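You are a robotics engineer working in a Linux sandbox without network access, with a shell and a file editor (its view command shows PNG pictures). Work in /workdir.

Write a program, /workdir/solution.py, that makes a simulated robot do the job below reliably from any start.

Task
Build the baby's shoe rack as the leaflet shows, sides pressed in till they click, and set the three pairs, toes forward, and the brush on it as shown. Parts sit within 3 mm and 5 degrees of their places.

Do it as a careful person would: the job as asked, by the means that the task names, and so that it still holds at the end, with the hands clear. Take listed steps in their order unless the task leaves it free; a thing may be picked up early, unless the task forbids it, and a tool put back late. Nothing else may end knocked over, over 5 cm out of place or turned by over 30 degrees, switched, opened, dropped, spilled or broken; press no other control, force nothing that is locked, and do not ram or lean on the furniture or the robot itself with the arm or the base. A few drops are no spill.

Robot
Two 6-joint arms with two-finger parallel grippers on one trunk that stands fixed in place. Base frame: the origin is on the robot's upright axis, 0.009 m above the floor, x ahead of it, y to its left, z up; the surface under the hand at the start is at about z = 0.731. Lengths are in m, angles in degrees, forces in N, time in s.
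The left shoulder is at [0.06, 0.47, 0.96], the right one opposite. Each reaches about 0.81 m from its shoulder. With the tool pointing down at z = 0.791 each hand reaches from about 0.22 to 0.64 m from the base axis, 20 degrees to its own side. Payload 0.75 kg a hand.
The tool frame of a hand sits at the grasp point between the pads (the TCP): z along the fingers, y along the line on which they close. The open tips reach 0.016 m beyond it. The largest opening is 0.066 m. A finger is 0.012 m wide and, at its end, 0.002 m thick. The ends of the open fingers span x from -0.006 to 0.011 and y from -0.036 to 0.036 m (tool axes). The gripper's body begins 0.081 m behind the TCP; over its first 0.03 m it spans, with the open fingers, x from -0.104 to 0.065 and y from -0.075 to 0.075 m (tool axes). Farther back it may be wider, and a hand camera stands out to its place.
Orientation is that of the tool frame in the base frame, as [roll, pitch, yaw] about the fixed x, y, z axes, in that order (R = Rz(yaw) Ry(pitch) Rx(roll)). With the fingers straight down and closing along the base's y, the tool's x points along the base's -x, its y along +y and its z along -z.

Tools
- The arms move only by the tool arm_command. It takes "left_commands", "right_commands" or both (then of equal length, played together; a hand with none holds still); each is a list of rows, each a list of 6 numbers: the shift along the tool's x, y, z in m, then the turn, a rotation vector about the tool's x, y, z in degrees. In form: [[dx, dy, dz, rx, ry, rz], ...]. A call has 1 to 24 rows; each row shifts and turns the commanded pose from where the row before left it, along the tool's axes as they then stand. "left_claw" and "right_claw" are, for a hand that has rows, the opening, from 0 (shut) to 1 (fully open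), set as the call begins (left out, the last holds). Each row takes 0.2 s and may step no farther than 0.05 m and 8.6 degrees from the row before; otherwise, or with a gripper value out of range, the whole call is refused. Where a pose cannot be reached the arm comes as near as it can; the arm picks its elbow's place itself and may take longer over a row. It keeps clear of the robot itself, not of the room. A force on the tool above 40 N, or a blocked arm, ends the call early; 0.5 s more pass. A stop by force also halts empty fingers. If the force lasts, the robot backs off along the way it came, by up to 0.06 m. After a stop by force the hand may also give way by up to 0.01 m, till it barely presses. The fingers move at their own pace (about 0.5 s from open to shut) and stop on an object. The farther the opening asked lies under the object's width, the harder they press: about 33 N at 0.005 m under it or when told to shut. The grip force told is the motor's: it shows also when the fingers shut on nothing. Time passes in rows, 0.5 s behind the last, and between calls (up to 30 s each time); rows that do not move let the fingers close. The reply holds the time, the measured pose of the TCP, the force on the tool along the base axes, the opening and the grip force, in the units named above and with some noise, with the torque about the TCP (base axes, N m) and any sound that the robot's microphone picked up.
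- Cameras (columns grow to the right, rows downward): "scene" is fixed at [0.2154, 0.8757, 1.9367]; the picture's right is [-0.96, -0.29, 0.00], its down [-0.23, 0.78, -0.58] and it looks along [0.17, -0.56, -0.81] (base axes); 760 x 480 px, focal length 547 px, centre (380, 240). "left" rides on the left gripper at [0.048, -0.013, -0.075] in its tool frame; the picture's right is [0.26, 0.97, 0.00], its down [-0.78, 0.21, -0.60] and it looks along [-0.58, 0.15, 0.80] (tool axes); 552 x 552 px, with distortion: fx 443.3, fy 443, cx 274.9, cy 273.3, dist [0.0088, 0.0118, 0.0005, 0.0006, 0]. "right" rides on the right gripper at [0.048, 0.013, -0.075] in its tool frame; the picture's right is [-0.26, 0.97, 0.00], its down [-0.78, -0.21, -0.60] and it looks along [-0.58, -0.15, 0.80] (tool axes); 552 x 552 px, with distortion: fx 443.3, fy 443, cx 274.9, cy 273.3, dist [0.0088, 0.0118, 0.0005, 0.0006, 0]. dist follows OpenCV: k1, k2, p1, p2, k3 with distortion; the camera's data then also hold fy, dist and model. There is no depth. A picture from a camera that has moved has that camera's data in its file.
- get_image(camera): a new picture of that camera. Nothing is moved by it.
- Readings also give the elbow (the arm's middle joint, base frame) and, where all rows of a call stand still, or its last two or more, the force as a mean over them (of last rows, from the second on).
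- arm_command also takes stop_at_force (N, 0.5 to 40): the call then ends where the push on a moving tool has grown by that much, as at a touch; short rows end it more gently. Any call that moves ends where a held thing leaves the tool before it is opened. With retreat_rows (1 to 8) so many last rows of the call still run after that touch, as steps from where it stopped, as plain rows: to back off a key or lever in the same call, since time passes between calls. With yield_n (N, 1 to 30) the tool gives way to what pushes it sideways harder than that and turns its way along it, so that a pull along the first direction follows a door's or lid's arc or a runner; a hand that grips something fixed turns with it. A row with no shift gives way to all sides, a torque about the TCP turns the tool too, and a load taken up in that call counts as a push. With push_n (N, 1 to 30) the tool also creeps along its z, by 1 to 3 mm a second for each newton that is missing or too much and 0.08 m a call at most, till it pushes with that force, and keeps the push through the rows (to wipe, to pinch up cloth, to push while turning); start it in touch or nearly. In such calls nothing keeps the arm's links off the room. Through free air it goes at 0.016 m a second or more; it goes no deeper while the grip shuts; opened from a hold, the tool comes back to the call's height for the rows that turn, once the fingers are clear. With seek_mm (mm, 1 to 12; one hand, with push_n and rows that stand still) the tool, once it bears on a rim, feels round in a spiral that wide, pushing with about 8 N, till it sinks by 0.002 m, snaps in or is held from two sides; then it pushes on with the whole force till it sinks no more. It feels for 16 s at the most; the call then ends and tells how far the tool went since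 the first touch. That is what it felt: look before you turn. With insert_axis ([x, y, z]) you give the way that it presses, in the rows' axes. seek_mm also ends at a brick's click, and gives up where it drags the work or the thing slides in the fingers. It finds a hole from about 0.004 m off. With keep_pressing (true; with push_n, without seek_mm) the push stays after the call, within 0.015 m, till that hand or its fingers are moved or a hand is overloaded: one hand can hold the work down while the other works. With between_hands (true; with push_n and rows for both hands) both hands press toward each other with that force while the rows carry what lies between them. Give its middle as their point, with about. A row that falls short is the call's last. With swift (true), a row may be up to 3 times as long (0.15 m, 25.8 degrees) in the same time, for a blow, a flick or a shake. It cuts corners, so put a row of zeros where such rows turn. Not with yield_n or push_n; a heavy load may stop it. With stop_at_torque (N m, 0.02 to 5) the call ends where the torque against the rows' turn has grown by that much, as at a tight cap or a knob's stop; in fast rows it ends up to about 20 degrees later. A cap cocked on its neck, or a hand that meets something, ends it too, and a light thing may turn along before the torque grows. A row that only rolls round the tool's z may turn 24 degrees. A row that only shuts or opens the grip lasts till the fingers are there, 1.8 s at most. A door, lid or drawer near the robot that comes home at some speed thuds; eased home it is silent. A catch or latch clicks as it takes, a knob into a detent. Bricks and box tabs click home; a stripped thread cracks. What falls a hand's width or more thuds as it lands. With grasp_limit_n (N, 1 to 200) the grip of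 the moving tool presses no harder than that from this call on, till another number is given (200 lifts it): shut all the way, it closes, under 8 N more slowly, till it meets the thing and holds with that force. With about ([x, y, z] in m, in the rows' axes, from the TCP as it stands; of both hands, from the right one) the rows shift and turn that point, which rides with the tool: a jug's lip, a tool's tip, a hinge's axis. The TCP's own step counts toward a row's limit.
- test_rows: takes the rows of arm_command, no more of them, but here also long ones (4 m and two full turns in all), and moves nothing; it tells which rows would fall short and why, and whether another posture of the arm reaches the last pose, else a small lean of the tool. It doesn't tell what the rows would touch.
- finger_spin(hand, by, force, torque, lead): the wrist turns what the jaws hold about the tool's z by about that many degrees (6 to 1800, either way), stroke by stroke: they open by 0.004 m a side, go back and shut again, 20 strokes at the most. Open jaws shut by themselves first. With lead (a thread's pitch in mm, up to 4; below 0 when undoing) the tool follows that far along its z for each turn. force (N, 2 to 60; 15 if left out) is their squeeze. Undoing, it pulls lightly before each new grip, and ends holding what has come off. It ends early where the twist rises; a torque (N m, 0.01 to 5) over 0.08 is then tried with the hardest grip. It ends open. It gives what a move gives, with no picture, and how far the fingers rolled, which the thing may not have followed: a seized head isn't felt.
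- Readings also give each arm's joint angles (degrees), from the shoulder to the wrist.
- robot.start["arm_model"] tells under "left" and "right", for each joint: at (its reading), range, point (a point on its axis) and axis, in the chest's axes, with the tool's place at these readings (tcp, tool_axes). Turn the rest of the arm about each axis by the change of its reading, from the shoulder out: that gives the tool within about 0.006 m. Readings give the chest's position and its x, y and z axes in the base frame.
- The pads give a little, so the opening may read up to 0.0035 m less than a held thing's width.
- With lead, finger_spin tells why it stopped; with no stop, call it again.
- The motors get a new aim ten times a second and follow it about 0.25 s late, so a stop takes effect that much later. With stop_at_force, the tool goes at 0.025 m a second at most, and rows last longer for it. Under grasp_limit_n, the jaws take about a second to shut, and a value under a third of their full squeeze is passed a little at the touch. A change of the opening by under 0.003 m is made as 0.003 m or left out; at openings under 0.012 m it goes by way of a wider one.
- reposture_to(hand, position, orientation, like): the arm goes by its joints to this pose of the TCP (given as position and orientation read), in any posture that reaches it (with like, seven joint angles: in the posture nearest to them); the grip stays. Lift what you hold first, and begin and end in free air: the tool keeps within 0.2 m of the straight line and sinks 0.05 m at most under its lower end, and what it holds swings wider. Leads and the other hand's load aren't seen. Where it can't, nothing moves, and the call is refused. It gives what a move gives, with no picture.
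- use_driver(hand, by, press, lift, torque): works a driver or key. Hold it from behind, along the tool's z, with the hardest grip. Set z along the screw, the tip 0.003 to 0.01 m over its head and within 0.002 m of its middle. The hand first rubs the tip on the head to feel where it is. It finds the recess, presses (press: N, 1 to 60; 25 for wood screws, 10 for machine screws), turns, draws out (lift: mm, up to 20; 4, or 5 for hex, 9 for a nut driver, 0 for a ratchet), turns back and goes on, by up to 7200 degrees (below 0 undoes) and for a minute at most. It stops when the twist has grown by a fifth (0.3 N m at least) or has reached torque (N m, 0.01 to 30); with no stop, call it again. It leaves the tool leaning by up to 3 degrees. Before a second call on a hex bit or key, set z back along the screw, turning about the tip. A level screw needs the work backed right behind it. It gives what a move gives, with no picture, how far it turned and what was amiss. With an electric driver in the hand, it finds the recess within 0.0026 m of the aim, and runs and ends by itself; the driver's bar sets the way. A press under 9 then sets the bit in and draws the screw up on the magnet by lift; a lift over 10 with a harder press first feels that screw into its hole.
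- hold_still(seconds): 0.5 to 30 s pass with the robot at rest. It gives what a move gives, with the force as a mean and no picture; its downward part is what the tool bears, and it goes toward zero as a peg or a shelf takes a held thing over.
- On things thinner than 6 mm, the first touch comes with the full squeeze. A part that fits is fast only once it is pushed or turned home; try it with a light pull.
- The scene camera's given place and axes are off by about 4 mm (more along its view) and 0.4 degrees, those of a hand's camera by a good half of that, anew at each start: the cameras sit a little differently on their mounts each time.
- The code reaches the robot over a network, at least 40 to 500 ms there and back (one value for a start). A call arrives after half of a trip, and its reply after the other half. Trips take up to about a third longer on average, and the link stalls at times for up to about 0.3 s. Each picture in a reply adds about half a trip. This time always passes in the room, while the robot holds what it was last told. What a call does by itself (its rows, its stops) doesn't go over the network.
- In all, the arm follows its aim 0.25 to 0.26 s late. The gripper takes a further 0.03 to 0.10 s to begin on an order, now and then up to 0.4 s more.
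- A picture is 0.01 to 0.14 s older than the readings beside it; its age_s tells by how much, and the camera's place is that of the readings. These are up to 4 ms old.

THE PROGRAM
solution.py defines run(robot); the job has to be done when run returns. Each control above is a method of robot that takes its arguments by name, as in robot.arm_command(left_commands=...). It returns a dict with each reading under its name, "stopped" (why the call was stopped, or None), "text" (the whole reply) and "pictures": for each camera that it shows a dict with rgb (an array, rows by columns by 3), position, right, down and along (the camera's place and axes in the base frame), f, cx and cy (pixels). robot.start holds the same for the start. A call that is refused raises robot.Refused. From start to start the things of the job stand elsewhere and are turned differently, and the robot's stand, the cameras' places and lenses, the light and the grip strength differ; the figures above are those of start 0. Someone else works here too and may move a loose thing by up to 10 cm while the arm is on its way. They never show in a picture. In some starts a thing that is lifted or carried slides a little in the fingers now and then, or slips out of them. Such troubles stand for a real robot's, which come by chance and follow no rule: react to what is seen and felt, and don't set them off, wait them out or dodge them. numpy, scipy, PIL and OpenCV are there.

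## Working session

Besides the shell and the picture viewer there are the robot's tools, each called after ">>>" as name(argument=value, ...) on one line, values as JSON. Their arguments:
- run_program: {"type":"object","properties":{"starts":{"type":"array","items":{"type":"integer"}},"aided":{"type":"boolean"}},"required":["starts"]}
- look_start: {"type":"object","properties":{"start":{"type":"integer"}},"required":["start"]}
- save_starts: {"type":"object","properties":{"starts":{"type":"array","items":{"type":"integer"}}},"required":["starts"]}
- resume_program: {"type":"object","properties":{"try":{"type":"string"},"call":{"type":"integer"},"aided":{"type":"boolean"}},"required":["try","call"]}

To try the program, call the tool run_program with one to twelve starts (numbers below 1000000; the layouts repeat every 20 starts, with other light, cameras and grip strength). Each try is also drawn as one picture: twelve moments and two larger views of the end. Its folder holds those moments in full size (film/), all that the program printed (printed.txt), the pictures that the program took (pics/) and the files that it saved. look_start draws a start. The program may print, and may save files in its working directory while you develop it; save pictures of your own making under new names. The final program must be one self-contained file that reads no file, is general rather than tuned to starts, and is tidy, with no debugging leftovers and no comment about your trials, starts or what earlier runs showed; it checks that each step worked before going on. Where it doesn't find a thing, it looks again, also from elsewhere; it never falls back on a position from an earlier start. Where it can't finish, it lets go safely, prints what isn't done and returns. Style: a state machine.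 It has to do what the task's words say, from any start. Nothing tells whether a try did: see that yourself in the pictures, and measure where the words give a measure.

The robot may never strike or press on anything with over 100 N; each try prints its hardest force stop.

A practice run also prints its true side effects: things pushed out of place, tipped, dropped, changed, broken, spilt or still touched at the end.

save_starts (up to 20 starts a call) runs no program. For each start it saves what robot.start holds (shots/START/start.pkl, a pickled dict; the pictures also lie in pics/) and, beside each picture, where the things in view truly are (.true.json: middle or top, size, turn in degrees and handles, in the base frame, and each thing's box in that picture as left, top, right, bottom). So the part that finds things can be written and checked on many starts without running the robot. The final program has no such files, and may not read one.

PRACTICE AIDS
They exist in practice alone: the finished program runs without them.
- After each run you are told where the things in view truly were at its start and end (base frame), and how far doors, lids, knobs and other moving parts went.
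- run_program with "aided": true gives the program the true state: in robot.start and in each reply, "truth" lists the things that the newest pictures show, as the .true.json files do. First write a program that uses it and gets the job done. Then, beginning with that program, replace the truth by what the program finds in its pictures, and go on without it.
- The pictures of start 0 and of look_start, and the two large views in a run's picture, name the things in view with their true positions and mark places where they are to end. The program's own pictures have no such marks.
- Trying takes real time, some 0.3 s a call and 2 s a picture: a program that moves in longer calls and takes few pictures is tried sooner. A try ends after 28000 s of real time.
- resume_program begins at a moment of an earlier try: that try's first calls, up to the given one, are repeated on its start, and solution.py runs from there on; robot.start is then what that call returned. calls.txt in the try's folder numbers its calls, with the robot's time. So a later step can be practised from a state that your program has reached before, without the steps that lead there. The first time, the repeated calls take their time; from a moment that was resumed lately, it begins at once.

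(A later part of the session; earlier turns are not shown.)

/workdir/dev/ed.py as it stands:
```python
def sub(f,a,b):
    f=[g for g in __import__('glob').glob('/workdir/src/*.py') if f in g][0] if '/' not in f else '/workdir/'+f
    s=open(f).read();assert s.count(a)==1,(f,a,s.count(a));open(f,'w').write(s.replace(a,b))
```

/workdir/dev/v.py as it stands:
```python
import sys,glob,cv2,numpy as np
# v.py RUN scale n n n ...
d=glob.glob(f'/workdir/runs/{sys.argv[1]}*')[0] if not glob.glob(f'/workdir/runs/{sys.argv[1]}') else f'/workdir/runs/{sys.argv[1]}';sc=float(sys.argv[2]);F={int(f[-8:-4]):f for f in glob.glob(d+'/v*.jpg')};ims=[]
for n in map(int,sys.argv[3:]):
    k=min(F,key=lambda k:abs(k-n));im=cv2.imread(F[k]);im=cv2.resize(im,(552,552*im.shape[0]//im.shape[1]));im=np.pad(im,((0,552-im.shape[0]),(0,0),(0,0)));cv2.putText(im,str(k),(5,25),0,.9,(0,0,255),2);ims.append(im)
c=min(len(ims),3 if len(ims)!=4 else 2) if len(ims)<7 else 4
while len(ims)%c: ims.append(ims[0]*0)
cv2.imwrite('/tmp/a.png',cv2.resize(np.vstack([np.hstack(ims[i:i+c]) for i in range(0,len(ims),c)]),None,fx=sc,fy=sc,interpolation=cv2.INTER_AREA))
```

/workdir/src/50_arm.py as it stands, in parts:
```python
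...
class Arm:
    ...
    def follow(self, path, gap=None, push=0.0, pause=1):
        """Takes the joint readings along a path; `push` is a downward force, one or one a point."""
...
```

View /tmp/a.png

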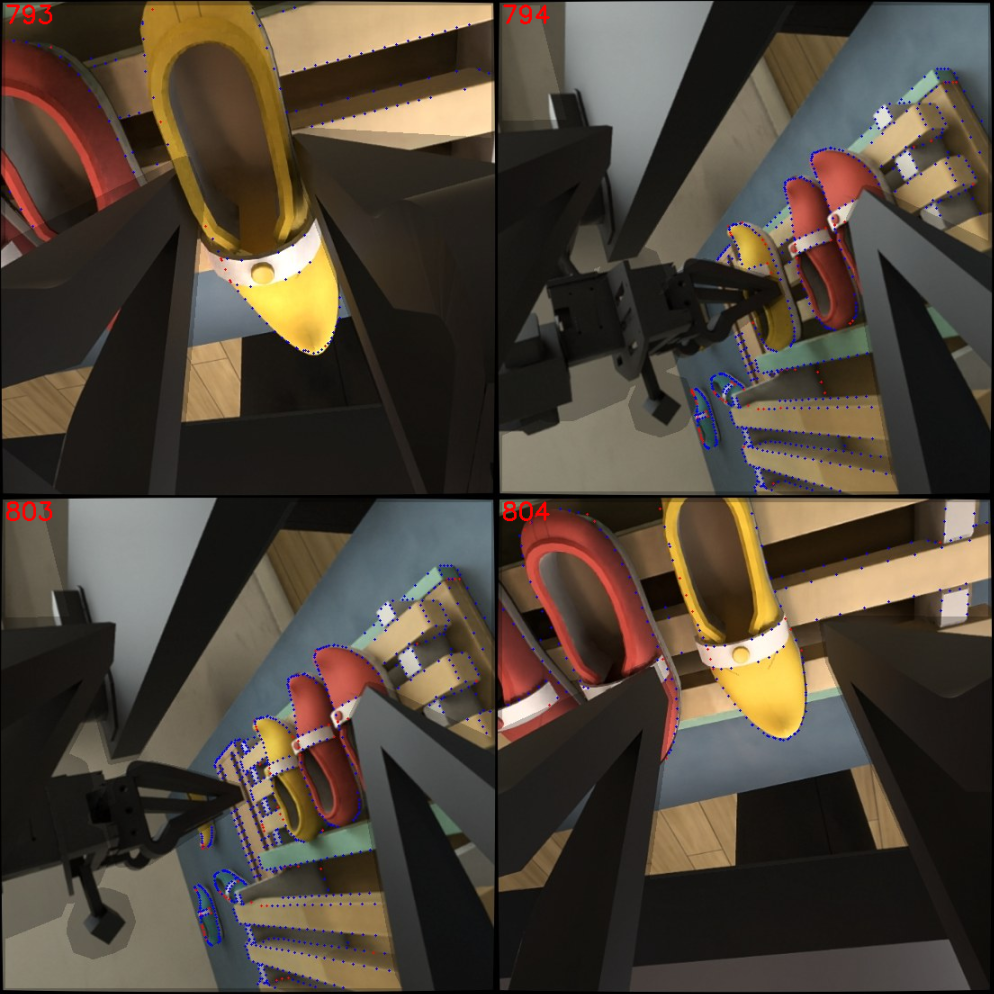

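```bash
cd /workdir/dev; cat > w1.py <<'E'
import pickle,sys,glob,numpy as np
np.set_printoptions(precision=1,suppress=True,linewidth=200)
d=glob.glob(f'/workdir/runs/{sys.argv[1]}')[0];L=pickle.load(open(d+'/log.pkl','rb'));base=0 if L[0][0]=='reposture_to' else int(sorted(glob.glob(d+'/job[0-9]*.pkl'))[0][-8:-4])
a,b=map(int,sys.argv[3].split('-'));h=sys.argv[2]
for i,(n,k,r) in enumerate(L,base+1):
    if a<=i<=b and n!='get_image':
        rows=np.array(k.get(h+'_commands',np.zeros((1,6))))
        print(i,n[:4],len(rows),rows.sum(0)*[1e3,1e3,1e3,1,1,1],'pos',np.array(r[h+'_position'])*1e3,np.array(r[h+'_orientation']),'F',np.array(r[h+'_contact_force']),'gap %.1f'%(r[h+'_finger_gap']*1e3),r.get('stopped') or '',r.get('heard') or '',np.array(r[h+'_joint angles']) if len(sys.argv)>4 else '')
E
python3 w1.py '022*' right 787-803 1; cat ../src/50_arm.py
```

```text
787 arm_ 1 [ 1.  -1.5 -4.1  1.1  1.6 -0.3] pos [362.6  11.  836.1] [-177.2    2.2   -1.9] F [ 2.8  3.6 -1.5] gap 26.3   [  56.7   51.2    0.    51.5    3.4   76.1 -122.3]
788 arm_ 9 [-0.7  3.4 15.3 -1.  -0.6  0.3] pos [364.1  11.5 836.7] [-176.9    1.7   -2. ] F [ 1.1 -0.1  0.1] gap 26.3   [  56.6   51.     0.    51.8    3.1   75.4 -122.1]
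789 arm_ 9 [-1.5  1.2  0.5 -0.1 -0.  -0.1] pos [361.3   8.6 833.4] [-177.6    2.2   -1.9] F [-2.  -3.3 -0.3] gap 26.3   [  56.7   50.9    0.    52.6    3.2   75.5 -122.2]
790 arm_ 9 [ 0.1 -0.1 -1.1  0.2  0.2 -0. ] pos [363.5  11.9 837.8] [-176.7    1.9   -1.9] F [-0.1 -0.5  0.9] gap 26.3   [  56.6   50.9    0.    51.9    3.4   75.4 -122.3]
791 arm_ 9 [-0.5  1.   0.4 -0.1  0.  -0. ] pos [362.6  11.9 836.1] [-176.9    1.8   -1.9] F [0.8 0.7 0. ] gap 26.3   [  56.8   50.9    0.    52.     3.3   75.3 -122.1]
792 arm_ 9 [-0.2  1.  -0.1 -0.   0.   0. ] pos [362.8  11.  836.7] [-176.9    1.8   -1.8] F [ 0.9 -0.4  0.5] gap 26.3   [  56.7   50.7    0.    52.3    3.2   75.3 -122.2]
795 arm_ 4 [-0.3  0.3  5.   0.1  0.2 -0.2] pos [362.7  11.5 832.6] [-176.9    1.5   -1.8] F [1.9 0.6 0.3] gap 26.3   [  56.8   51.     0.    52.6    3.    74.5 -122.2]
796 arm_ 4 [ 0.1  0.2  3.8 -0.   0.   0. ] pos [361.9  10.9 827.1] [-177.     1.6   -1.7] F [-0.4 -0.8 -0.4] gap 26.3   [  56.9   51.2    0.    53.3    3.    73.8 -122.2]
797 arm_ 4 [ 0.2  0.3  5.5 -0.   0.   0. ] pos [362.1  12.  822.9] [-177.     1.4   -1.8] F [-0.8 -1.3  1.2] gap 26.3   [  57.    51.6    0.    53.3    2.8   73.2 -122. ]
798 arm_ 4 [ 0.1  0.2  4.2 -0.   0.   0. ] pos [361.9  12.1 819.2] [-176.9    1.3   -1.8] F [0.7 0.2 0.8] gap 26.3   [  57.    51.8    0.    53.6    2.8   72.5 -122. ]
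799 arm_ 3 [ 0.   0.1  1.3 -0.   0.   0. ] pos [361.9  11.7 818. ] [-177.     1.4   -1.8] F [0.5 0.  0.9] gap 26.3   [  57.    51.9    0.    53.6    2.8   72.5 -122. ]
800 arm_ 2 [ 2.  -5.  -9.   0.8  0.6 -0.2] pos [364.   14.6 820.7] [-176.6    0.8   -1.7] F [ 0.7  1.8 -0.1] gap 26.3   [  57.1   52.1    0.    52.9    2.5   72.5 -121.9]
801 arm_ 4 [0. 0. 0. 0. 0. 0.] pos [362.9  13.8 820.7] [-176.8    1.    -1.8] F [-0.5 -1.8 -0.2] gap 42.2   [  57.1   52.     0.    52.9    2.6   72.8 -121.9]
802 arm_ 8 [ -0.7  -5.6 -68.9   0.8   0.4  -0.6] pos [360.9  10.9 873.9] [-177.3    1.5   -1.4] F [-0.2 -0.8 -1. ] gap 42.2   [  57.1   48.7    0.    49.     2.6   80.8 -122. ]


# -------------------------------------------------------------------- arms

JOINT_OFFSET = np.array([1.5, 0.6, 0.6, 3.5, 2.2, 3.5]) * DEG
JOINT_SLACK = np.array([0.02, 0.02, 0.02, 0.05, 0.05, 0.05]) * DEG
FRICTION = np.array([0.24, 0.58, 0.48, 0.16, 0.13, 0.25]) * DEG
SAG = np.array([0.0, 0.147, 0.172, 0.8, 0.6, 4.0]) * DEG
COMPLIANCE = np.array([1.3, 0.26, 0.27, 1.2, 1.0, 4.0]) * DEG
RUN_UP, MOST_BIAS = 0.55 * DEG, spread(7, 7, 7, 1, 1, 1)
OPEN, SOFT_GRIP = 66.0, 15

# Spheres (x, y, z, radius) round the gripper's body and its cameras, in the tool frame.
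GRIPPER = np.array([*[(x, y, -93, 16) for x in (-17, 17) for y in (-63, -40, -15, 15, 40, 63)], (0, 0, -125, 42),
                    (0, 0, -165, 36), (0, 0, -200, 40), (50, -10, -84, 17), (50, 10, -84, 17),
                    (-78, 0, -112, 33), (-45, 0, -125, 22)], float)
FINGER_SKIN = np.vstack([np.linspace(FINGER_HULL[i], FINGER_HULL[i + 4], 11 if i < 4 else 3, endpoint=False)
                         for i in range(12)])


class Trouble(Exception):
    """A step did not work out."""


class Tool(Frame):
    """Where a hand truly is, given its joint readings and the estimated errors of its arm."""

    def __init__(self, belief, base, hand):
        self.belief = belief
        self.shoulder = Frame(belief, base, shift(*SHOULDER[hand]), spread(3, 3, 2, 0.3, 0.3, 0.1))
        self.offset, self.slack = belief.add(JOINT_OFFSET), belief.add(JOINT_SLACK)
        self.q = np.zeros(6)

    @property
    def error(self):
        return self.belief.x[self.offset] + self.belief.x[self.slack]

    def frames(self, q):
        return self.shoulder.pose @ links(q + self.error)

    @property
    def pose(self):
        return self.frames(self.q)[6]

    def jacobian(self):
        frames = links(self.q + self.error)
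        out = adjoint(inverse(frames[6])) @ self.shoulder.jacobian()
        out[:, self.offset] = out[:, self.slack] = np.kron(np.eye(2), frames[6, :3, :3].T) @ joint_jacobian(frames)
        return out

    def solver(self, leeway=0.0):
        """A function that gives the joint readings for a true pose, or None if out of range."""
        to_shoulder, error = inverse(self.shoulder.pose), self.error
        low, high = JOINT_LOW - 4 * leeway, JOINT_HIGH + leeway

        def solve(pose):
            q = solve_joints(to_shoulder @ pose)
            return q - error if q is not None and ((low < q - error) & (q - error < high)).all() else None
        return solve


def read_pose(reply, hand):
    pose = shift(*1000 * np.array(reply[hand + "_position"]))
    pose[:3, :3] = Rotation.from_euler("xyz", reply[hand + "_orientation"], degrees=True).as_matrix()
    return pose


def picture_pose(picture):
    pose = shift(*1000 * np.array(picture["position"]))
    pose[:3, :3] = Rotation.from_matrix(np.transpose([picture[k] for k in ("right", "down", "along")])).as_matrix()
    return pose


class Arm:
    """Drives one arm by its joints, making up for their sag and friction."""

    def __init__(self, room, hand):
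        self.room, self.hand = room, hand
        self.sign = 1 if hand == "left" else -1
        self.tool = Tool(room.belief, room.base, hand)
        self.fingers = Frame(room.belief, self.tool, np.eye(4), spread(0.15, 0.15, 0.2, 0.3, 0.3, 0.3))
        start = room.robot.start
        self.mount = inverse(read_pose(start, hand)) @ picture_pose(start["pictures"][hand])
        frame = Frame(room.belief, self.tool, self.mount, spread(2.5, 2.5, 3, 0.3, 0.3, 0.3))
        self.camera = Record(name=hand, frame=frame, palette=Palette(), arm=self, shots=0)
        self.camera.view = View(start["pictures"][hand], self.camera)
        self.rest = np.array([13 + 27 * self.sign, -30, 135, 0, 60, 0]) * DEG
        self.held = self.grasp = None
        # The held part as the hand's own camera sees it, which errs in the same way throughout a hold.
        self.glimpse = Frame(room.belief, None, np.eye(4), np.zeros(6))
        self.way = np.zeros(6)
        self.read(start)
        self.restart(self.tool.q, False)

    def restart(self, q, synced):
        """Takes the robot to aim at `q`; `synced` tells whether that is known exactly."""
        self.target, self.aim, self.commanded, self.synced = q, q, links(q)[6], synced
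        self.bias, self.lessons = np.zeros(6), 0

    def read(self, reply):
        self.note_pose(read_pose(reply, self.hand))
        self.gap = 1000 * reply[self.hand + "_finger_gap"]
        self.force = np.array(reply.get(self.hand + "_mean force", reply[self.hand + "_contact_force"]))

    def note_pose(self, pose):
        q = solve_joints(shift(*-SHOULDER[self.hand]) @ pose)
        if q is not None:
            self.tool.q = q

    def reposture(self, q):
        """Goes to joint angles by the robot's own planner, which leaves the aim exactly known."""
        pose = shift(*SHOULDER[self.hand]) @ links(q)[6]
        like = np.insert(q * [-self.sign, 1, 1, -self.sign, 1, -self.sign], 2, 0) / DEG
        self.room.call("reposture_to", hand=self.hand, position=(pose[:3, 3] / 1000).tolist(), like=like.tolist(),
                       orientation=Rotation.from_matrix(pose[:3, :3]).as_euler("xyz", degrees=True).tolist())
        self.restart(q, True)

    def rows_to(self, aim):
        """As few rows as take the commanded pose to an aim along a straight line of the joints."""
        for count in itertools.count(1):
            poses = [self.commanded]
            for q in np.linspace(self.aim, aim, count + 1)[1:]:
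                pose = links(q)[6]
                poses.append(shift(*pose[:3, 3]) @ from_twist(self.bias) @ shift(*-pose[:3, 3]) @ pose)
            steps = np.array([to_twist(inverse(a) @ b) for a, b in zip(poses, poses[1:])])
            if norm(steps[:, :3]).max() < 46 and norm(steps[:, 3:]).max() < 8.2 * DEG:
                self.aim, self.commanded = aim, poses[-1]
                return (steps / spread(1000, 1000, 1000, 1, 1, 1)).tolist()

    def send(self, aims, gap, **options):
        rows = [row for aim in aims for row in self.rows_to(aim)]
        if gap is not None:
            options[self.hand + "_claw"] = float(np.clip(gap / OPEN, 0, 1))
        for first in range(0, len(rows), 24):
            reply = self.room.call("arm_command", **{self.hand + "_commands": rows[first:first + 24]}, **options)
            if reply["stopped"] or "out of reach" in reply["text"]:
                self.restart(self.tool.q, False)
                raise Trouble(f"the {self.hand} arm was stopped: {reply['stopped'] or 'out of reach'}")

    def follow(self, path, gap=None, push=0.0, pause=1):
        """Takes the joint readings along a path; `push` is a downward force, one or one a point."""
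        aims = []
        for q, force in zip(path, np.broadcast_to(push, len(path))):
            frames = links(q + self.tool.error)
            strain = -COMPLIANCE * joint_jacobian(frames)[2] * force / 1000
            self.way = np.clip(self.way + (q - self.target + strain) / (0.08 * DEG), -1, 1)
            load = MASS[self.held.shape.name] if self.held else 0.0
            aims.append(q + FRICTION * self.way - SAG * gravity_torque(frames, load) + strain)
            self.target = q
        self.send(aims + aims[-1:] * pause, gap)

    def grip(self, gap, pause=3):
        soft = self.held and self.held.shape.name == "shoe"
        self.send([self.aim] * pause, gap, grasp_limit_n=SOFT_GRIP if soft else 200)

    def holds(self):
        return abs(self.gap + 1 - self.grasp.width) < max(5, 0.33 * self.grasp.width)

    def joints(self, pose):
        q = self.tool.solver(1.5 * DEG)(pose)
        if q is None:
            raise Trouble(f"the {self.hand} arm can't reach")
        return q

    def line(self, goal, step):
        """Joint readings along the straight line from the last target to a pose."""
        start = self.tool.frames(self.target)[6]
        twist = to_twist(inverse(start) @ goal)
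        count = int(max(norm(twist[:3]), 150 * norm(twist[3:])) / step) + 1
        return [self.joints(start @ from_twist(twist * share)) for share in np.arange(1, count + 1) / count]

    def glide(self, goal, step=9.0, **options):
        self.follow(self.line(goal, step), **options)

    def learn(self):
        """In free air: puts a share of what the tool fell short by into the later aims."""
        self.lessons += 1
        short = joint_jacobian(links(self.tool.q)) @ (self.target - self.tool.q)
        self.bias = np.clip(self.bias + short / (min(self.lessons, 4) + 0.5), -MOST_BIAS, MOST_BIAS)

    def home_in(self, goal, points, tolerance, tries=5):
        """Comes down on a pose until the tool's `points` lie level with their places.

        Each joint makes a run-up from the same side every time, so its friction repeats.
        """
        q = self.joints(goal)
        back = self.joints(shift(z=10) @ goal) - q
        back = np.where(back < 0, -1, 1) * np.maximum(np.abs(back), RUN_UP)
        for attempt in range(tries):
            self.follow([q + share * back for share in (1, 1, 1, 0.65, 0.35, 0.12, 0)], pause=2)
            self.learn()
            miss = apply(self.tool.pose, points) - apply(goal, points)
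            if norm(miss * [1, 1, 0.4]).max() < tolerance + 0.15 * attempt:
                break
        return miss

    def spheres(self, q):
        """Centres and radii of spheres round the gripper's body and the arm."""
        frames = self.tool.frames(q)
        shoulder, elbow, wrist = frames[1:4, :3, 3]
        limbs = np.vstack([np.linspace(wrist, elbow, 8)[1:], np.linspace(elbow, shoulder, 6)[1:-1]])
        return np.vstack([apply(frames[6], GRIPPER[:, :3]), limbs]), np.r_[GRIPPER[:, 3], [36] * 6, [55] * 5]


MASS = {"side": 0.12, "slat": 0.04, "rail": 0.08, "shoe": 0.03, "brush": 0.03}
```

```bash
cd /workdir/dev; python3 - <<'E'
from ed import sub
sub('80_skills','''    part = arm.held
    arm.follow([arm.tool.q], pause=1)
''','''    part = arm.held
''')
E
python3 v.py 022_start6 1 731 733 671 698; cat ../src/20_shapes.py | sed -n '/^class ShoeShape/,/^class Finger/p'
```

```text
class ShoeShape:
    """A shoe with its toe toward -y; the toe curves toward +x or -x as `curve` is 1 or -1."""

    name, error = "shoe", ROUGH

    def __init__(self, paint, curve, slimness=1.0):
        self.paint, self.curve, self.slimness = paint, curve, slimness
        self.boxes = np.array([[-14, -8, 0, 14, 51, 27], [2.5 * curve - 17.5, -36, 0, 2.5 * curve + 17.5, -8, 19],
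                               [5.5 * curve - 11, -51, 0, 5.5 * curve + 11, -36, 20]])
        self.solids, self.paints = self.boxes, np.full(3, paint)
        self.bounds = np.array([2 * curve - 19, -52.5, 0, 2 * curve + 19, 52.5, 28])
        steps = np.arange(0, len(SHOE_SECTIONS) - 0.9, 1 / 3)
        sections = [np.interp(steps, range(len(column)), column) for column in SHOE_SECTIONS.T]
        self.grid = self.arches(*np.array(sections)[:, :, None], SHOE_STRAP[6])
        self.normal = unit(np.cross(np.gradient(self.grid, axis=0), np.gradient(self.grid, axis=1))) * curve
        self.strap = self.arches(SHOE_STRAP[:2, None], *SHOE_STRAP[2:6], SHOE_STRAP[7])

    def arches(self, y, middle, half, low, high, roundness):
        angle = np.linspace(0, np.pi, 15)
        x = middle + half * np.sign(np.cos(angle)) * np.abs(np.cos(angle)) ** roundness
        z = low + (high - low) * np.abs(np.sin(angle)) ** roundness
        return np.stack(np.broadcast_arrays(x * self.curve * self.slimness, y, z), -1)

    def outline(self, eye):
        """The rim of the coloured upper as the eye sees it, and the edges of the strap."""
        facing = (unit(eye - self.grid) * self.normal).sum(2)
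        pieces = []
        for a, b in ((np.s_[:-1, :], np.s_[1:, :]), (np.s_[:, :-1], np.s_[:, 1:])):
            flips = facing[a] * facing[b] < 0
            share = (facing[a][flips] / (facing[a][flips] - facing[b][flips]))[:, None]
            point, out = (v[a][flips] * (1 - share) + v[b][flips] * share for v in (self.grid, self.normal))
            pieces.append((point, np.cross(out, eye - point), out, self.paint))
        for side in (0, -1):
            seen, welt = facing[:, side] > 0, self.grid[:, side]
            pieces.append((welt[seen], np.gradient(welt, axis=0)[seen], self.normal[seen, side] - UP, self.paint))
        for arch, sign in zip(self.strap, (-1, 1)):
            along = unit(np.gradient(arch, axis=0))
            seen = (np.cross([0, self.curve, 0], along) * unit(eye - arch)).sum(1) > 0.45
            seen[[0, 7, -1]] = False
            pieces.append((arch[seen], along[seen], arch[seen] * 0 + [0, sign, 0], WHITE))
        point, along, out = (np.vstack([piece[i] for piece in pieces]) for i in range(3))
        paint = np.concatenate([np.full(len(piece[0]), piece[3]) for piece in pieces])
        return Record(point=point, probe=point, along=unit(along), out=out, paint=paint,
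                      crease=np.zeros(len(point), bool))


def bar_shape(name, height, paint):
    rounded = (1.5, 1.0, 1.0)
    return BoxShape(name, (-125, 125, -8, 8, 8, height, paint, rounded),
                    *[(x0, x1, -8, 8, 0, 8, paint, rounded)
                      for x0, x1 in ((-125, -110.5), (-99.5, 99.5), (110.5, 125))])


def side_boxes(x=0.0, z=0.0):
    ends = sorted([-130, 0, 0, 130] + [y + half for y in NOTCH_Y for half in (-8.5, 8.5)])
    low, high = z + np.array(STEP_HEIGHT) - 8
    teeth = [(y0, y1, (low, high)[y1 > 0], z + STEP_HEIGHT[y1 > 0], WHITE, (2.5, 0.3, 0.3))
             for y0, y1 in zip(ends[::2], ends[1::2])]
    plates = [(-130, 130, z, low, WHITE, SHARP), (0, 130, low, high, WHITE, SHARP)]
    return [(x - 5, x + 5, *box) for box in plates + teeth]


def grooved_board(half_width, groove, floor, front):
    lands = ((-half_width, -groove - 5.5), (5.5 - groove, groove - 5.5), (groove + 5.5, half_width))
    return [(-half_width, half_width, -130.7, 140, 0, floor, WOOD, SHARP),
            (-half_width, half_width, -140, -130.7, 0, 16, front, SHARP),
            (-half_width, half_width, 130.7, 140, floor, 16, WOOD, SHARP),
            *[(x0, x1, -130.7, 130.7, floor, 16, WOOD, SHARP) for x0, x1 in lands]]


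SHARP = (0.0, 0.0, 0.0)
PLINTH = BoxShape("plinth", *grooved_board(125, GROOVE_X, GROOVE_FLOOR, MINT))
HOLDER = BoxShape("holder", *grooved_board(40, HOLDER_X, HOLDER_FLOOR, WOOD))
FULL_HOLDER = BoxShape("full holder", *grooved_board(40, HOLDER_X, HOLDER_FLOOR, WOOD),
                       *side_boxes(-HOLDER_X, HOLDER_FLOOR), *side_boxes(HOLDER_X, HOLDER_FLOOR))
SIDE = BoxShape("side", *side_boxes())
SIDE.solids = np.array([[-5, -130, 0, 5, 0, STEP_HEIGHT[0]], [-5, 0, 0, 5, 130, STEP_HEIGHT[1]]])
SLAT, RAIL = bar_shape("slat", 16, WOOD), bar_shape("rail", 32, MINT)
BRUSH = BoxShape("brush", (-11, 11, -45, 45, 14, 26, WOOD, (2, 2, 8)), (-9, 9, -42, 42, 0, 14, DARK, SHARP),
                 error=ROUGH)
LEAFLET = BoxShape("leaflet", (-210, 210, 0, 2, 0, 305, WHITE, SHARP))
GUIDED = (SIDE, SLAT, RAIL)
SHOES = {(paint, curve): ShoeShape(paint, curve) for paint in (YELLOW, RED, TEAL) for curve in (1, -1)}

# The finger on the +y side with the gripper shut, in the tool frame: its hull, and the three
# edges that its camera sees against the room (start, way, outward direction).
FINGER_HULL = np.array([[x, y, z] for z, xs, ys in ((16, (-1.6, 8.5), (0, 1.9)), (-26, (-17, 16.8), (4.3, 20.2)),
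                                                    (-42, (-23, 24), (6, 24)), (-62, (-18, 19), (8, 24)))
                        for x in xs for y in ys])
FINGER_EDGES = np.array([[[8.63, 0.04, 16.26], [-10.13, -0.18, -0.36], [0, 0, 1]],
                         [[8.29, 1.98, 15.82], [7.03, 15.34, -35.06], [0, 1, 1]],
                         [[-1.63, -0.12, 15.9], [-12.77, 3.6, -34.9], [-1, 0, 0]]])
FINGERTIP = np.array([3.5, 0.0, 16.0])


def finger_points(points, gap):
    """Points of the shut +y finger, moved to both fingers at an opening."""
    moved = points + [0, gap / 2, 0]
    return np.array([moved, moved * [1, -1, 1]])


class FingerShape:
```

View /tmp/a.png

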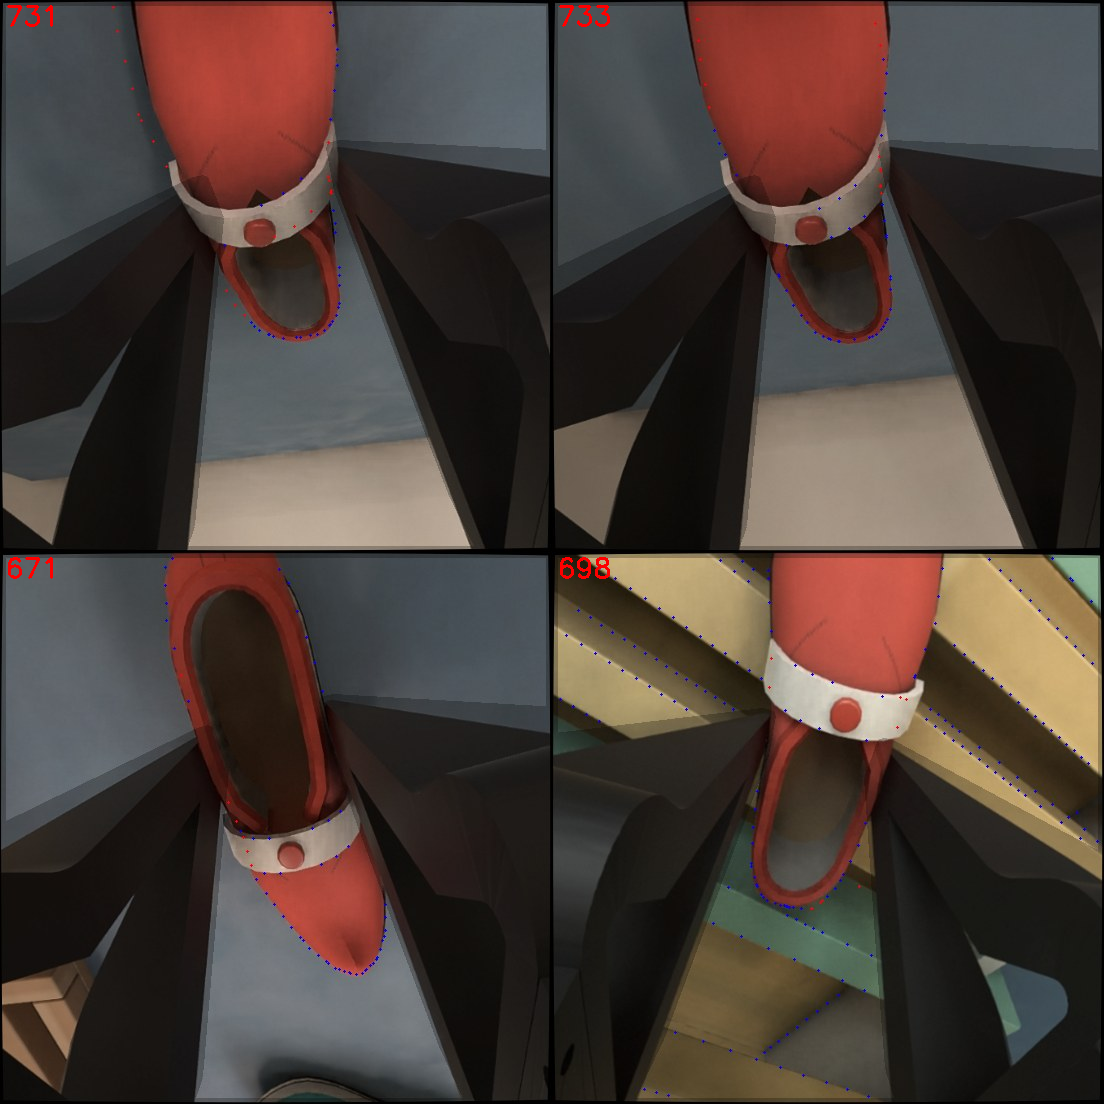

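```bash
cd /workdir/dev; python3 - <<'E'
from ed import sub
sub('60_room','np.clip(arm.gap / arm.grasp.width, 0.8, 1))','np.clip(arm.gap / arm.grasp.width, 0.8, 0.93))')
E
cat ../src/75_plan.py
```

```text
# ---------------------------------------------------------------- planning

APPROACH = 60.0
DETOUR = 3.5
TIER = GROOVE_FLOOR + np.array(STEP_HEIGHT)


class Slot:
    """A place on the plinth; `depth` is how far a part runs between others on its way down into it.

    A bar may also enter its notches a little rolled, which keeps the fingers off the tier behind it.
    """

    def __init__(self, shape, x, y, z, depth):
        self.shape, self.depth = shape, depth
        turns = (0, np.pi) if shape in (SLAT, RAIL, BRUSH) else (0,)
        rolls = np.array([0, 4.5, -4.5, 9, -9] if shape in (SLAT, RAIL) else [0]) * DEG
        self.poses = [shift(x, y, z) @ turn(2, angle) for angle in turns]
        self.entries = [pose @ shift(z=10 + 7 * abs(roll)) @ turn(0, roll) @ shift(z=-10)
                        for roll in rolls for pose in self.poses]

    def nearest(self, pose):
        return max(self.poses, key=lambda goal: goal[:3, 0] @ pose[:3, 0])

    def error(self, pose):
        """How far a pose on the plinth is from this place, in millimetres; 5 degrees count as 3 mm."""
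        offset, box = inverse(self.nearest(pose)) @ pose, corners(self.shape.bounds)
        moved = apply(offset, box) - box
        return max(norm(moved.mean(0)), 0.6 * norm(to_twist(offset)[3:]) / DEG, 0.7 * np.abs(moved[:, 2]).max())


def bar_slots(shape, notches):
    return [Slot(shape, 0, NOTCH_Y[notch], TIER[notch // 4] - 16, 16) for notch in notches]


def pair_slots(paint, x, y, z):
    return [Slot(SHOES[paint, curve], x - 24 * curve, y, z, 15) for curve in (1, -1)]


STEPS = [[Slot(SIDE, x, 0, GROOVE_FLOOR, PLINTH_TOP - GROOVE_FLOOR) for x in (-GROOVE_X, GROOVE_X)],
         bar_slots(SLAT, (0, 1, 2, 4, 5, 6)),
         bar_slots(RAIL, (3, 7)),
         pair_slots(RED, -50, -76.5, TIER[0]) + pair_slots(YELLOW, 50, -76.5, TIER[0]),
         pair_slots(TEAL, -50, 53.5, TIER[1]),
         [Slot(BRUSH, 50, 52, TIER[1], 2)]]


def by_cost(options):
    return sorted(options, key=lambda option: option.cost)


def grasps_of(yaw, width, top, depth, contacts, most_roll=90):
    """Ways to hold a part by a cross-section, handiest first; a contact is (x, y, cost).

    The hand may lean along the part. It may also roll round it, which gives more reach: then one
    fingertip bears low on the near face and the other finger on the far upper edge. Once lifted, the
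    part may turn square to the fingers.
    """
    grasps = []
    for (x, y, cost), flip, lean, roll in itertools.product(
            contacts, (0, 180), range(-60, 61, 10), (0, 8, -8, 16, -16, 24, -24, 30, -30, 36, -36, 42, -42)):
        sin, cos = abs(np.sin(roll * DEG)), np.cos(roll * DEG)
        low = max(top - (depth + width * sin) / cos, 1.7 + 4 * sin + 5.1 * cos * abs(np.sin(lean * DEG)))
        gap = width / cos + max(0, (top - low) * cos - width * sin) * max(0, sin / cos - 0.1)
        tool = (shift(x, y) @ turn(2, (yaw + flip) * DEG) @ shift(0, -np.sign(roll) * width / 2, low)
                @ turn(0, roll * DEG) @ shift(y=np.sign(roll) * gap / 2) @ turn(1, (180 + lean) * DEG))
        if abs(roll) <= most_roll:
            grasps.append(Record(width=gap, tool=tool @ shift(*-FINGERTIP), firm=abs(roll) <= 16 and cost < 3,
                                 cost=cost + (lean / 30) ** 2 + (abs(roll) / 8) ** 1.5, roll=roll))
            square = next(grasp for grasp in reversed(grasps) if not grasp.roll)
            grasps[-1].outcomes = [square] if abs(roll) <= 8 else [square, grasps[-1]]
    return by_cost(grasps)


GRASPS = {"side": grasps_of(90, 10, 95, 23, [(0, 34, 0), (0, 16, 1), (0, 55, 1.5)], 0),
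          "slat": grasps_of(0, 16, 16, 9, [(x, 0, abs(x) / 20) for x in (0, 30, -30, 65, -65, 100, -100)]),
          "rail": grasps_of(0, 16, 32, 10, [(x, 0, abs(x) / 15) for x in (0, 25, -25, 55, -55)]),
          "shoe": by_cost(grasps_of(90, 28.5, 24, 13, [(0, 12, 0), (0, 27, 1), (0, 38, 3)])
                          + grasps_of(90, 35, 16, 8, [(0, -21, 6)])),
          "brush": grasps_of(90, 22, 26, 8, [(0, y, abs(y) / 16) for y in (0, 16, -16, 32, -32)])}
# Round one of a side's teeth, with the fingertips on the floors of the notches: this can't slip in a push.
TOOTH_GRASPS = grasps_of(0, 15, 95, 6, [(0, 36, 0)], 0)


def stance(arm, pose, grasp, obstacles):
    """What it costs an arm to take or leave a part in a pose, and how far to open; None if it can't."""
    tool, solve = pose @ grasp.tool, arm.tool.solver()
    low = solve(tool)
    high = None if low is None else solve(shift(z=APPROACH) @ tool)
    if high is None or np.abs(high - low).max() > 45 * DEG:
        return None
    fingers, body = clearance(arm, low, grasp.width + 4, obstacles)
    if fingers < 1.5 or body < 4:
        return None
    body = min(body, *clearance(arm, high, OPEN, obstacles))
    if body < 4:
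        return None
    margin, play = max((min(play, 4, 1.3 * clearance(arm, low, grasp.width + 2 * play, obstacles)[0]), play)
                       for play in (2, 3, 4.5, 7))
    strain = (max(0, 45 - high[2] / DEG, 60 - low[2] / DEG) / 22) ** 2 + max(0, 25 - min(low[4], high[4]) / DEG) / 15
    tilt = np.median(np.abs(pose[2, :3]))
    return Record(arm=arm, grasp=grasp, pose=pose, play=play, gap=grasp.width + 2 * play,
                  cost=grasp.cost / 2 + 0.6 * (4 - margin) + max(0, 20 - body) / 10 + strain + 8 * tilt)


def stances(room, poses, grasps, obstacles, slack=2.5, limit=np.inf):
    """The stances that cost at most `slack` more than the cheapest, in the order of their cost."""
    found = []
    for grasp, arm, pose in itertools.product(grasps, room.arms, poses):
        if grasp.cost / 2 > limit:
            break
        option = stance(arm, pose, grasp, obstacles)
        if option:
            found.append(option)
            limit = min(limit, option.cost + slack)
    return by_cost(option for option in found if option.cost <= limit)


def takes_of(room, part):
    """The ways to take a part, or the way in which it is held."""
    arm = room.holder_of(part)
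    if arm:
        hold = Record(width=arm.grasp.width, tool=inverse(part.local), cost=0, firm=arm.grasp.firm)
        hold.outcomes = [hold]
        return [Record(arm=arm, cost=0, grasp=hold)]
    grasps = [copy.copy(grasp) for grasp in GRASPS[part.shape.name]]
    for grasp in grasps:
        grasp.cost += 3 * sum(norm(grasp.tool[:3, 2] - failed.tool[:3, 2]) < 0.1 for failed in part.failed_grasps)
    return stances(room, [part.pose], by_cost(grasps), room.obstacles([part]))


def best_pair(firsts, poses, obstacles, limit=np.inf):
    """The cheapest (cost, first, second) that joins a stance to one with the same hold in one of the poses."""
    best = (limit, None, None)
    for first in firsts:
        square, *others = first.grasp.outcomes
        for pose in poses if first.cost + square.cost / 2 < best[0] else ():
            second = stance(first.arm, pose, square, obstacles)
            if second and first.cost + second.cost < best[0] \
                    and all(stance(first.arm, pose, grasp, obstacles) for grasp in others):
                best = (first.cost + second.cost, first, second)
    return best


def resting_spots(room, part, on_rack):
    """Yields free places where a part can wait: on the table, or also on the plinth or a tier."""
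    filled = sum(other.slot is not None for other in room.pieces)
    plinth, uniform = room.plinth.pose, room.random.uniform
    others = Obstacles(room.solids([part]))
    outline = skin(part.shape)
    outline[:, 2] = np.maximum(outline[:, 2], 14)
    for attempt in range(4000):
        flip = turn(2, np.pi * room.random.integers(2))
        if on_rack and attempt % 3 == 0 and filled < 2:
            pose = plinth @ shift(uniform(-50, 50), 0, PLINTH_TOP) @ turn(2, uniform(-90, 90) * DEG) @ flip
            room_needed = 12
        elif on_rack and attempt % 3 == 0 and filled >= 10:
            y, z = ((-80, TIER[0]), (50, TIER[1]))[attempt % 2]
            pose, room_needed = plinth @ shift(uniform(-85, 85), y, z) @ turn(2, uniform(-35, 35) * DEG) @ flip, 3
        else:
            pose = shift(uniform(room.front + 20, 680), uniform(-480, 480)) @ turn(2, uniform(0, np.pi)) @ flip
            room_needed = 12 if apply(pose, outline)[:, 0].min() > room.front else np.inf
        if others.distance(apply(pose, outline)).min() > room_needed:
            yield pose


def plan_move(room, part, slot):
    """The move that brings a part to a slot, or to a spot from which it can be brought there, if any."""
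    obstacles, takes = room.obstacles([part]), takes_of(room, part)
    goals = [room.plinth.pose @ pose for pose in slot.entries]
    cost, take, leave = best_pair([take for take in takes if take.grasp.firm], goals, obstacles)
    move = take and Record(part=part, slot=slot, cost=cost, take=take, leave=leave)
    if takes and cost > DETOUR + takes[0].cost:
        leaves = stances(room, goals, [grasp for grasp in GRASPS[part.shape.name]
                                       if grasp.firm and not grasp.roll], obstacles)
        for spot in itertools.islice(resting_spots(room, part, True), 150 if leaves else 0):
            usable = [take for take in takes[:40] if take.grasp.firm or spot[2, 3] < 20]
            there, take, leave = best_pair(usable, [spot], obstacles, cost - DETOUR - leaves[0].cost)
            if take:
                onward, final, _ = best_pair(leaves[:40], [spot], obstacles, cost - DETOUR - there)
                if final:
                    cost = there + onward + DETOUR
                    move = Record(part=part, slot=None, cost=cost, take=take, leave=leave)
    return move


def future_obstacles(room, part):
    """The obstacles with the rack as it will stand when a part's turn has come."""
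    last = max(i for i, step in enumerate(STEPS) if any(slot.shape is part.shape for slot in step))
    return room.obstacles([part], [(slot.shape.solids, room.plinth.pose @ slot.poses[0])
                                   for step in STEPS[:last + 1] for slot in step])


def effort(room, part, pose, obstacles, limit=np.inf):
    """What it costs at least to take a part from a pose."""
    return min((take.cost for take in stances(room, [pose], GRASPS[part.shape.name], obstacles, 0, limit)),
               default=np.inf)


def gets_walled_in(room, part):
    later = effort(room, part, part.pose, future_obstacles(room, part))
    return later > 1.5 and later > effort(room, part, part.pose, room.obstacles([part])) + 1.2


def plan_parking(room, part):
    """The move that brings a part to a spot on the table where it will be easy to take, if any."""
    obstacles, later, takes = room.obstacles([part]), future_obstacles(room, part), takes_of(room, part)
    cost, move = np.inf, None
    for spot in itertools.islice(resting_spots(room, part, False), 200 if takes else 0):
        there, take, leave = best_pair(takes[:40], [spot], obstacles, cost)
        onward = 2 * effort(room, part, spot, later, min(3, (cost - there) / 2)) if take else np.inf
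        if there + onward < cost:
            cost = there + onward
            move = Record(part=part, slot=None, cost=cost, take=take, leave=leave)
    return move


def over_plinth(room, part):
    points = apply(part.relative(room.plinth)[0], skin(part.shape))
    return ((np.abs(points[:, :2]) < PLINTH.bounds[3:5] - 4).all(1) & (points[:, 2] > 20)).any()


def moves_toward(room, slots):
    """Yields what might be done next toward filling the slots, most urgent first; None where it can't."""
    loose = [part for part in room.pieces if not part.slot]
    due = [part for part in loose if any(slot.shape is part.shape for slot in slots)]
    middle = np.mean([part.home for part in due], 0)
    slots = sorted(slots, key=lambda slot: -norm((room.plinth.pose @ slot.poses[0])[:3, 3] - middle))
    held = [arm.held for arm in room.arms if arm.held]
    for part in held or [part for part in loose if over_plinth(room, part)]:
        here = part.relative(room.plinth)[0]
        for slot in sorted(slots, key=lambda slot: min(slot.error(here), 15)):
            if slot.shape is part.shape:
                yield plan_move(room, part, slot)
        yield plan_parking(room, part)
    if held:
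        return
    for part in loose:
        if part.shape is not SIDE and gets_walled_in(room, part):
            yield plan_parking(room, part)
    for slot in slots:
        moves = [plan_move(room, part, slot) for part in due if part.shape is slot.shape]
        yield min(filter(None, moves), key=lambda move: move.cost, default=None)
    for part in sorted(loose, key=lambda part: min(norm(part.pose[:3, 3] - other.pose[:3, 3]) for other in due)):
        yield plan_parking(room, part)
```

```bash
cd /workdir/dev; cat ../src/70_motion.py
```

```text
# ------------------------------------------------------- moving and looking

OWN_BODY = Obstacles([(FIXTURES[:4], np.eye(4))])


def clearance(arm, q, gap, obstacles, load=None):
    """The free room round the fingers and their load, and that round the rest of the arm.

    The robot keeps its distance from itself by its readings, so these have to leave room too.
    """
    points = np.vstack([*finger_points(FINGER_SKIN, gap), *([] if load is None else [load])])
    centres, radii = arm.spheres(q)
    distance = obstacles.distance(np.vstack([centres, apply(arm.tool.frames(q)[6], points)]))
    fingers, body = distance[len(radii):].min(), (distance[:len(radii)] - radii).min()
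    if centres[:len(GRIPPER), 0].min() < 300:
        read = shift(*SHOULDER[arm.hand]) @ links(q)[6]
        distance = OWN_BODY.distance(apply(read, np.vstack([GRIPPER[:, :3], points[:2 * len(FINGER_SKIN)]]))) - 12
        fingers = min(fingers, distance[len(GRIPPER):].min())
        body = min(body, (distance[:len(GRIPPER)] - GRIPPER[:, 3]).min())
    return fingers, body


def leeway_of(arm):
    """A function that tells the least free room of an arm in a posture, as things stand now."""
    obstacles, other = arm.room.obstacles([arm.held]), arm.room.other(arm)
    load = apply(arm.held.local, skin(arm.held.shape)) if arm.held else None

    def bulk(which, q):
        centres, radii = which.spheres(q)
        return np.vstack([centres, apply(which.tool.frames(q)[6], [0, 0, -30])]), np.append(radii, 58)

    their_centres, their_radii = bulk(other, other.tool.q)

    def leeway(q):
        centres, radii = bulk(arm, q)
        between = (norm(centres[:, None] - their_centres) - radii[:, None] - their_radii).min()
        return min(*clearance(arm, q, arm.gap if arm.held else OPEN, obstacles, load), between - 15)
    return leeway


def raised(arm, q, level, retreat):
    """The posture `q` with the tool lifted to a level and drawn in, farther than asked if need be."""
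    pose, solve = arm.tool.frames(q)[6], arm.tool.solver(DEG)
    inward = unit((SHOULDER[arm.hand] - pose[:3, 3]) * [1, 1, 0])
    for draw in range(retreat, retreat + 121, 15) if pose[2, 3] < level or retreat else ():
        lifted = solve(shift(*draw * inward + max(level - pose[2, 3], 0) * UP) @ pose)
        if lifted is not None and np.abs(lifted - q).max() < 80 * DEG:
            return lifted
    return q


def detours(arm, ends):
    """Yields pairs of postures to pass between two ends: up, over and down at first, then at random."""
    for retreat, level in itertools.product((0, 100, 220), (0, 100, 140, 180, 230, 280, 340)):
        yield [raised(arm, q, level, retreat) for q in ends]
    random = arm.room.random
    for _ in range(150):
        yield [np.clip(q + random.uniform(0, 0.7) * (arm.rest - q + random.normal(0, 0.4, 6)), JOINT_LOW, JOINT_HIGH)
               for q in ends]


def route(arm, goal):
    """A free way to a posture, as low as may be; None if there is none."""
    leeway, start = leeway_of(arm), arm.target
    ends = [(arm.tool.frames(q)[6, :3, 3], leeway(q)) for q in (start, goal)]

    def free(q):
        spot = arm.tool.frames(q)[6, :3, 3]
        return leeway(q) > min(20, *(room - 2 + 0.15 * norm(spot - end) for end, room in ends))

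    for between in detours(arm, (start, goal)) if ends[1][1] > 0 else ():
        stops = [start, *between, goal]
        if all(free(q) for a, b in zip(stops, stops[1:])
               for q in np.linspace(a, b, int(norm((b - a) * [600, 600, 400, 200, 250, 140]) / 22) + 2)[1:]):
            return [b for a, b in zip(stops, stops[1:]) if b is not a for _ in range(2)] or [goal]
    return None


def travel(arm, goal):
    path, other = route(arm, goal), arm.room.other(arm)
    if path is None and not other.held and other.target is not other.rest and goal is not arm.rest:
        travel(other, other.rest)
        path = route(arm, goal)
    if path is None:
        raise Trouble(f"no free way for the {arm.hand} arm")
    arm.follow(path, None if arm.held else OPEN)
    arm.lessons = 0


def vantages(arm, targets, distances, count, lowest=35):
    """Yields free postures that aim the hand's camera at one of the targets, with what it would see.

    While one is being looked at, the arm is supposed to be in it.
    """
    random, solve, leeway = arm.room.random, arm.tool.solver(), leeway_of(arm)
    to_tool, postures = inverse(arm.camera.frame.local), []
    for _ in range(60 * count):
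        azimuth, roll = random.uniform(-np.pi, np.pi, 2)
        q = solve(shift(*targets[random.integers(len(targets))]) @ turn(2, azimuth)
                  @ turn(1, random.uniform(90 + lowest, 175) * DEG) @ turn(2, roll)
                  @ shift(z=-random.uniform(*distances)) @ turn(0, random.uniform(-20, 4) * DEG) @ to_tool)
        if q is not None and abs(q[3]) < 100 * DEG and q[4] > 18 * DEG and -95 * DEG < q[0] * arm.sign < 40 * DEG:
            postures.append(q)
            if len(postures) == 2 * count:
                break
    now, view = arm.tool.q, copy.copy(arm.camera.view)
    try:
        for q in itertools.islice((q for q in postures if leeway(q) > 30), count):
            arm.tool.q = q
            view.follow_camera()
            arm.room.hide_robot(view)
            yield q, view
    finally:
        arm.tool.q = now


def foresee(room, view, parts):
    """The belief as it would be after these parts were found in a view."""
    belief = copy.deepcopy(room.belief)
    for part in parts:
        pose, jacobian = part.relative(view.camera.frame)
        if view.shows(apply(pose, corners(part.shape.bounds))):
            edges = expected_edges(view, part.shape, pose, room.bodies(view, [part]))
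            if plainness(edges).sum() > 18:
                information = edges.motion.T * plainness(edges) @ edges.motion / (0.4 + 0.01 * len(edges.pixel))
                belief.fuse(jacobian, softening(information, part.shape) @ information, np.zeros(6))
    return belief


def look_from_best(options):
    """Takes a picture from the best of (score, arm, posture) that can be got to, if any."""
    for _, arm, q in sorted(options, key=lambda option: 0.05 * norm(option[2] - option[1].target) - option[0]):
        path = route(arm, q)
        if path:
            arm.follow(path, OPEN)
            return arm.room.observe(arm.camera)
    return None


def calibrate(arm):
    """Looks at the plinth from many sides, which tells the errors of the arm and its camera."""
    room, views = arm.room, []
    for _ in range(14):
        reach = 0 if len(views) < 2 else 70
        targets = apply(room.plinth.pose, corners([-reach, -reach, 16, reach, reach, 16]))
        options = []
        for q, view in vantages(arm, targets, (340, 430) if len(views) < 2 else (270, 380), 25, 50):
            if arm.tool.pose[2, 3] > 170:
                pose, jacobian = room.plinth.relative(arm.camera.frame)
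                seen = plainness(expected_edges(view, PLINTH, pose, [])).sum()
                news = np.linalg.slogdet(jacobian @ room.belief.cov @ jacobian.T + np.diag(np.square(2 * FINE)))
                options.append((min(seen, 100) / 8 + (news[1] if views else 0), arm, q))
        view = look_from_best(options)
        if view and view.fits[room.plinth] and view.fits[room.plinth].good:
            views.append(view)
        if len(views) == 7:
            return views
    raise Trouble(f"the {arm.hand} camera doesn't find the plinth")


def sweep(room, views, wanted, most, level=15):
    """Adds views until the wanted cells of the map have been seen well enough."""
    plane = np.dstack([MAP, np.full(MAP.shape[:2], level)])[::5, ::5]
    lack = np.maximum(0.5 * wanted[::5, ::5] - sum(room.sight(view, plane) for view in views), 0)
    for _ in range(most):
        if not (lack > 0.2).any():
            break
        options = [(np.minimum(room.sight(view, plane), lack).sum() / 20, arm, q) for arm in room.arms if not arm.held
                   for q, view in vantages(arm, plane[lack > 0.2], (290, 420), 25, 50)
                   if arm.tool.pose[2, 3] > 170 and arm.tool.pose[0, 3] < 640]
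        view = look_from_best([option for option in options if option[0] > 0.25])
        if not view:
            break
        views.append(view)
        lack = np.maximum(lack - room.sight(view, plane), 0)
    return views


def inspect(room, part, tolerance, reference=None, arms=None, most=4):
    """Looks at a part until its pose is known well enough; False if it isn't seen where it should be."""
    size = norm(np.ptp(corners(part.shape.bounds), axis=0))
    targets = apply(part.pose, (skin(part.shape) + 2 * corners(part.shape.bounds).mean(0)) / 3)
    seen = misses = 0
    for _ in range(most):
        jacobian, options = part.relative(reference)[1], []
        for arm in arms or [arm for arm in room.arms if not arm.held]:
            for q, view in vantages(arm, targets, (130 + size / 5, 260 + size / 3), 40, 20):
                belief = foresee(room, view, {part: 0, room.plinth: 0})
                options.append((-np.log(max(scatter(part.shape, jacobian @ belief.cov @ jacobian.T), 0.7 * tolerance)),
                                arm, q))
        view = look_from_best(options)
        fit = view and view.fits[part]
        seen, misses = seen + bool(fit and fit.good), misses + bool(fit and fit.absent)
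        if misses > seen + 1 or seen > misses and part.scatter(reference) < tolerance:
            break
    return seen > misses
```

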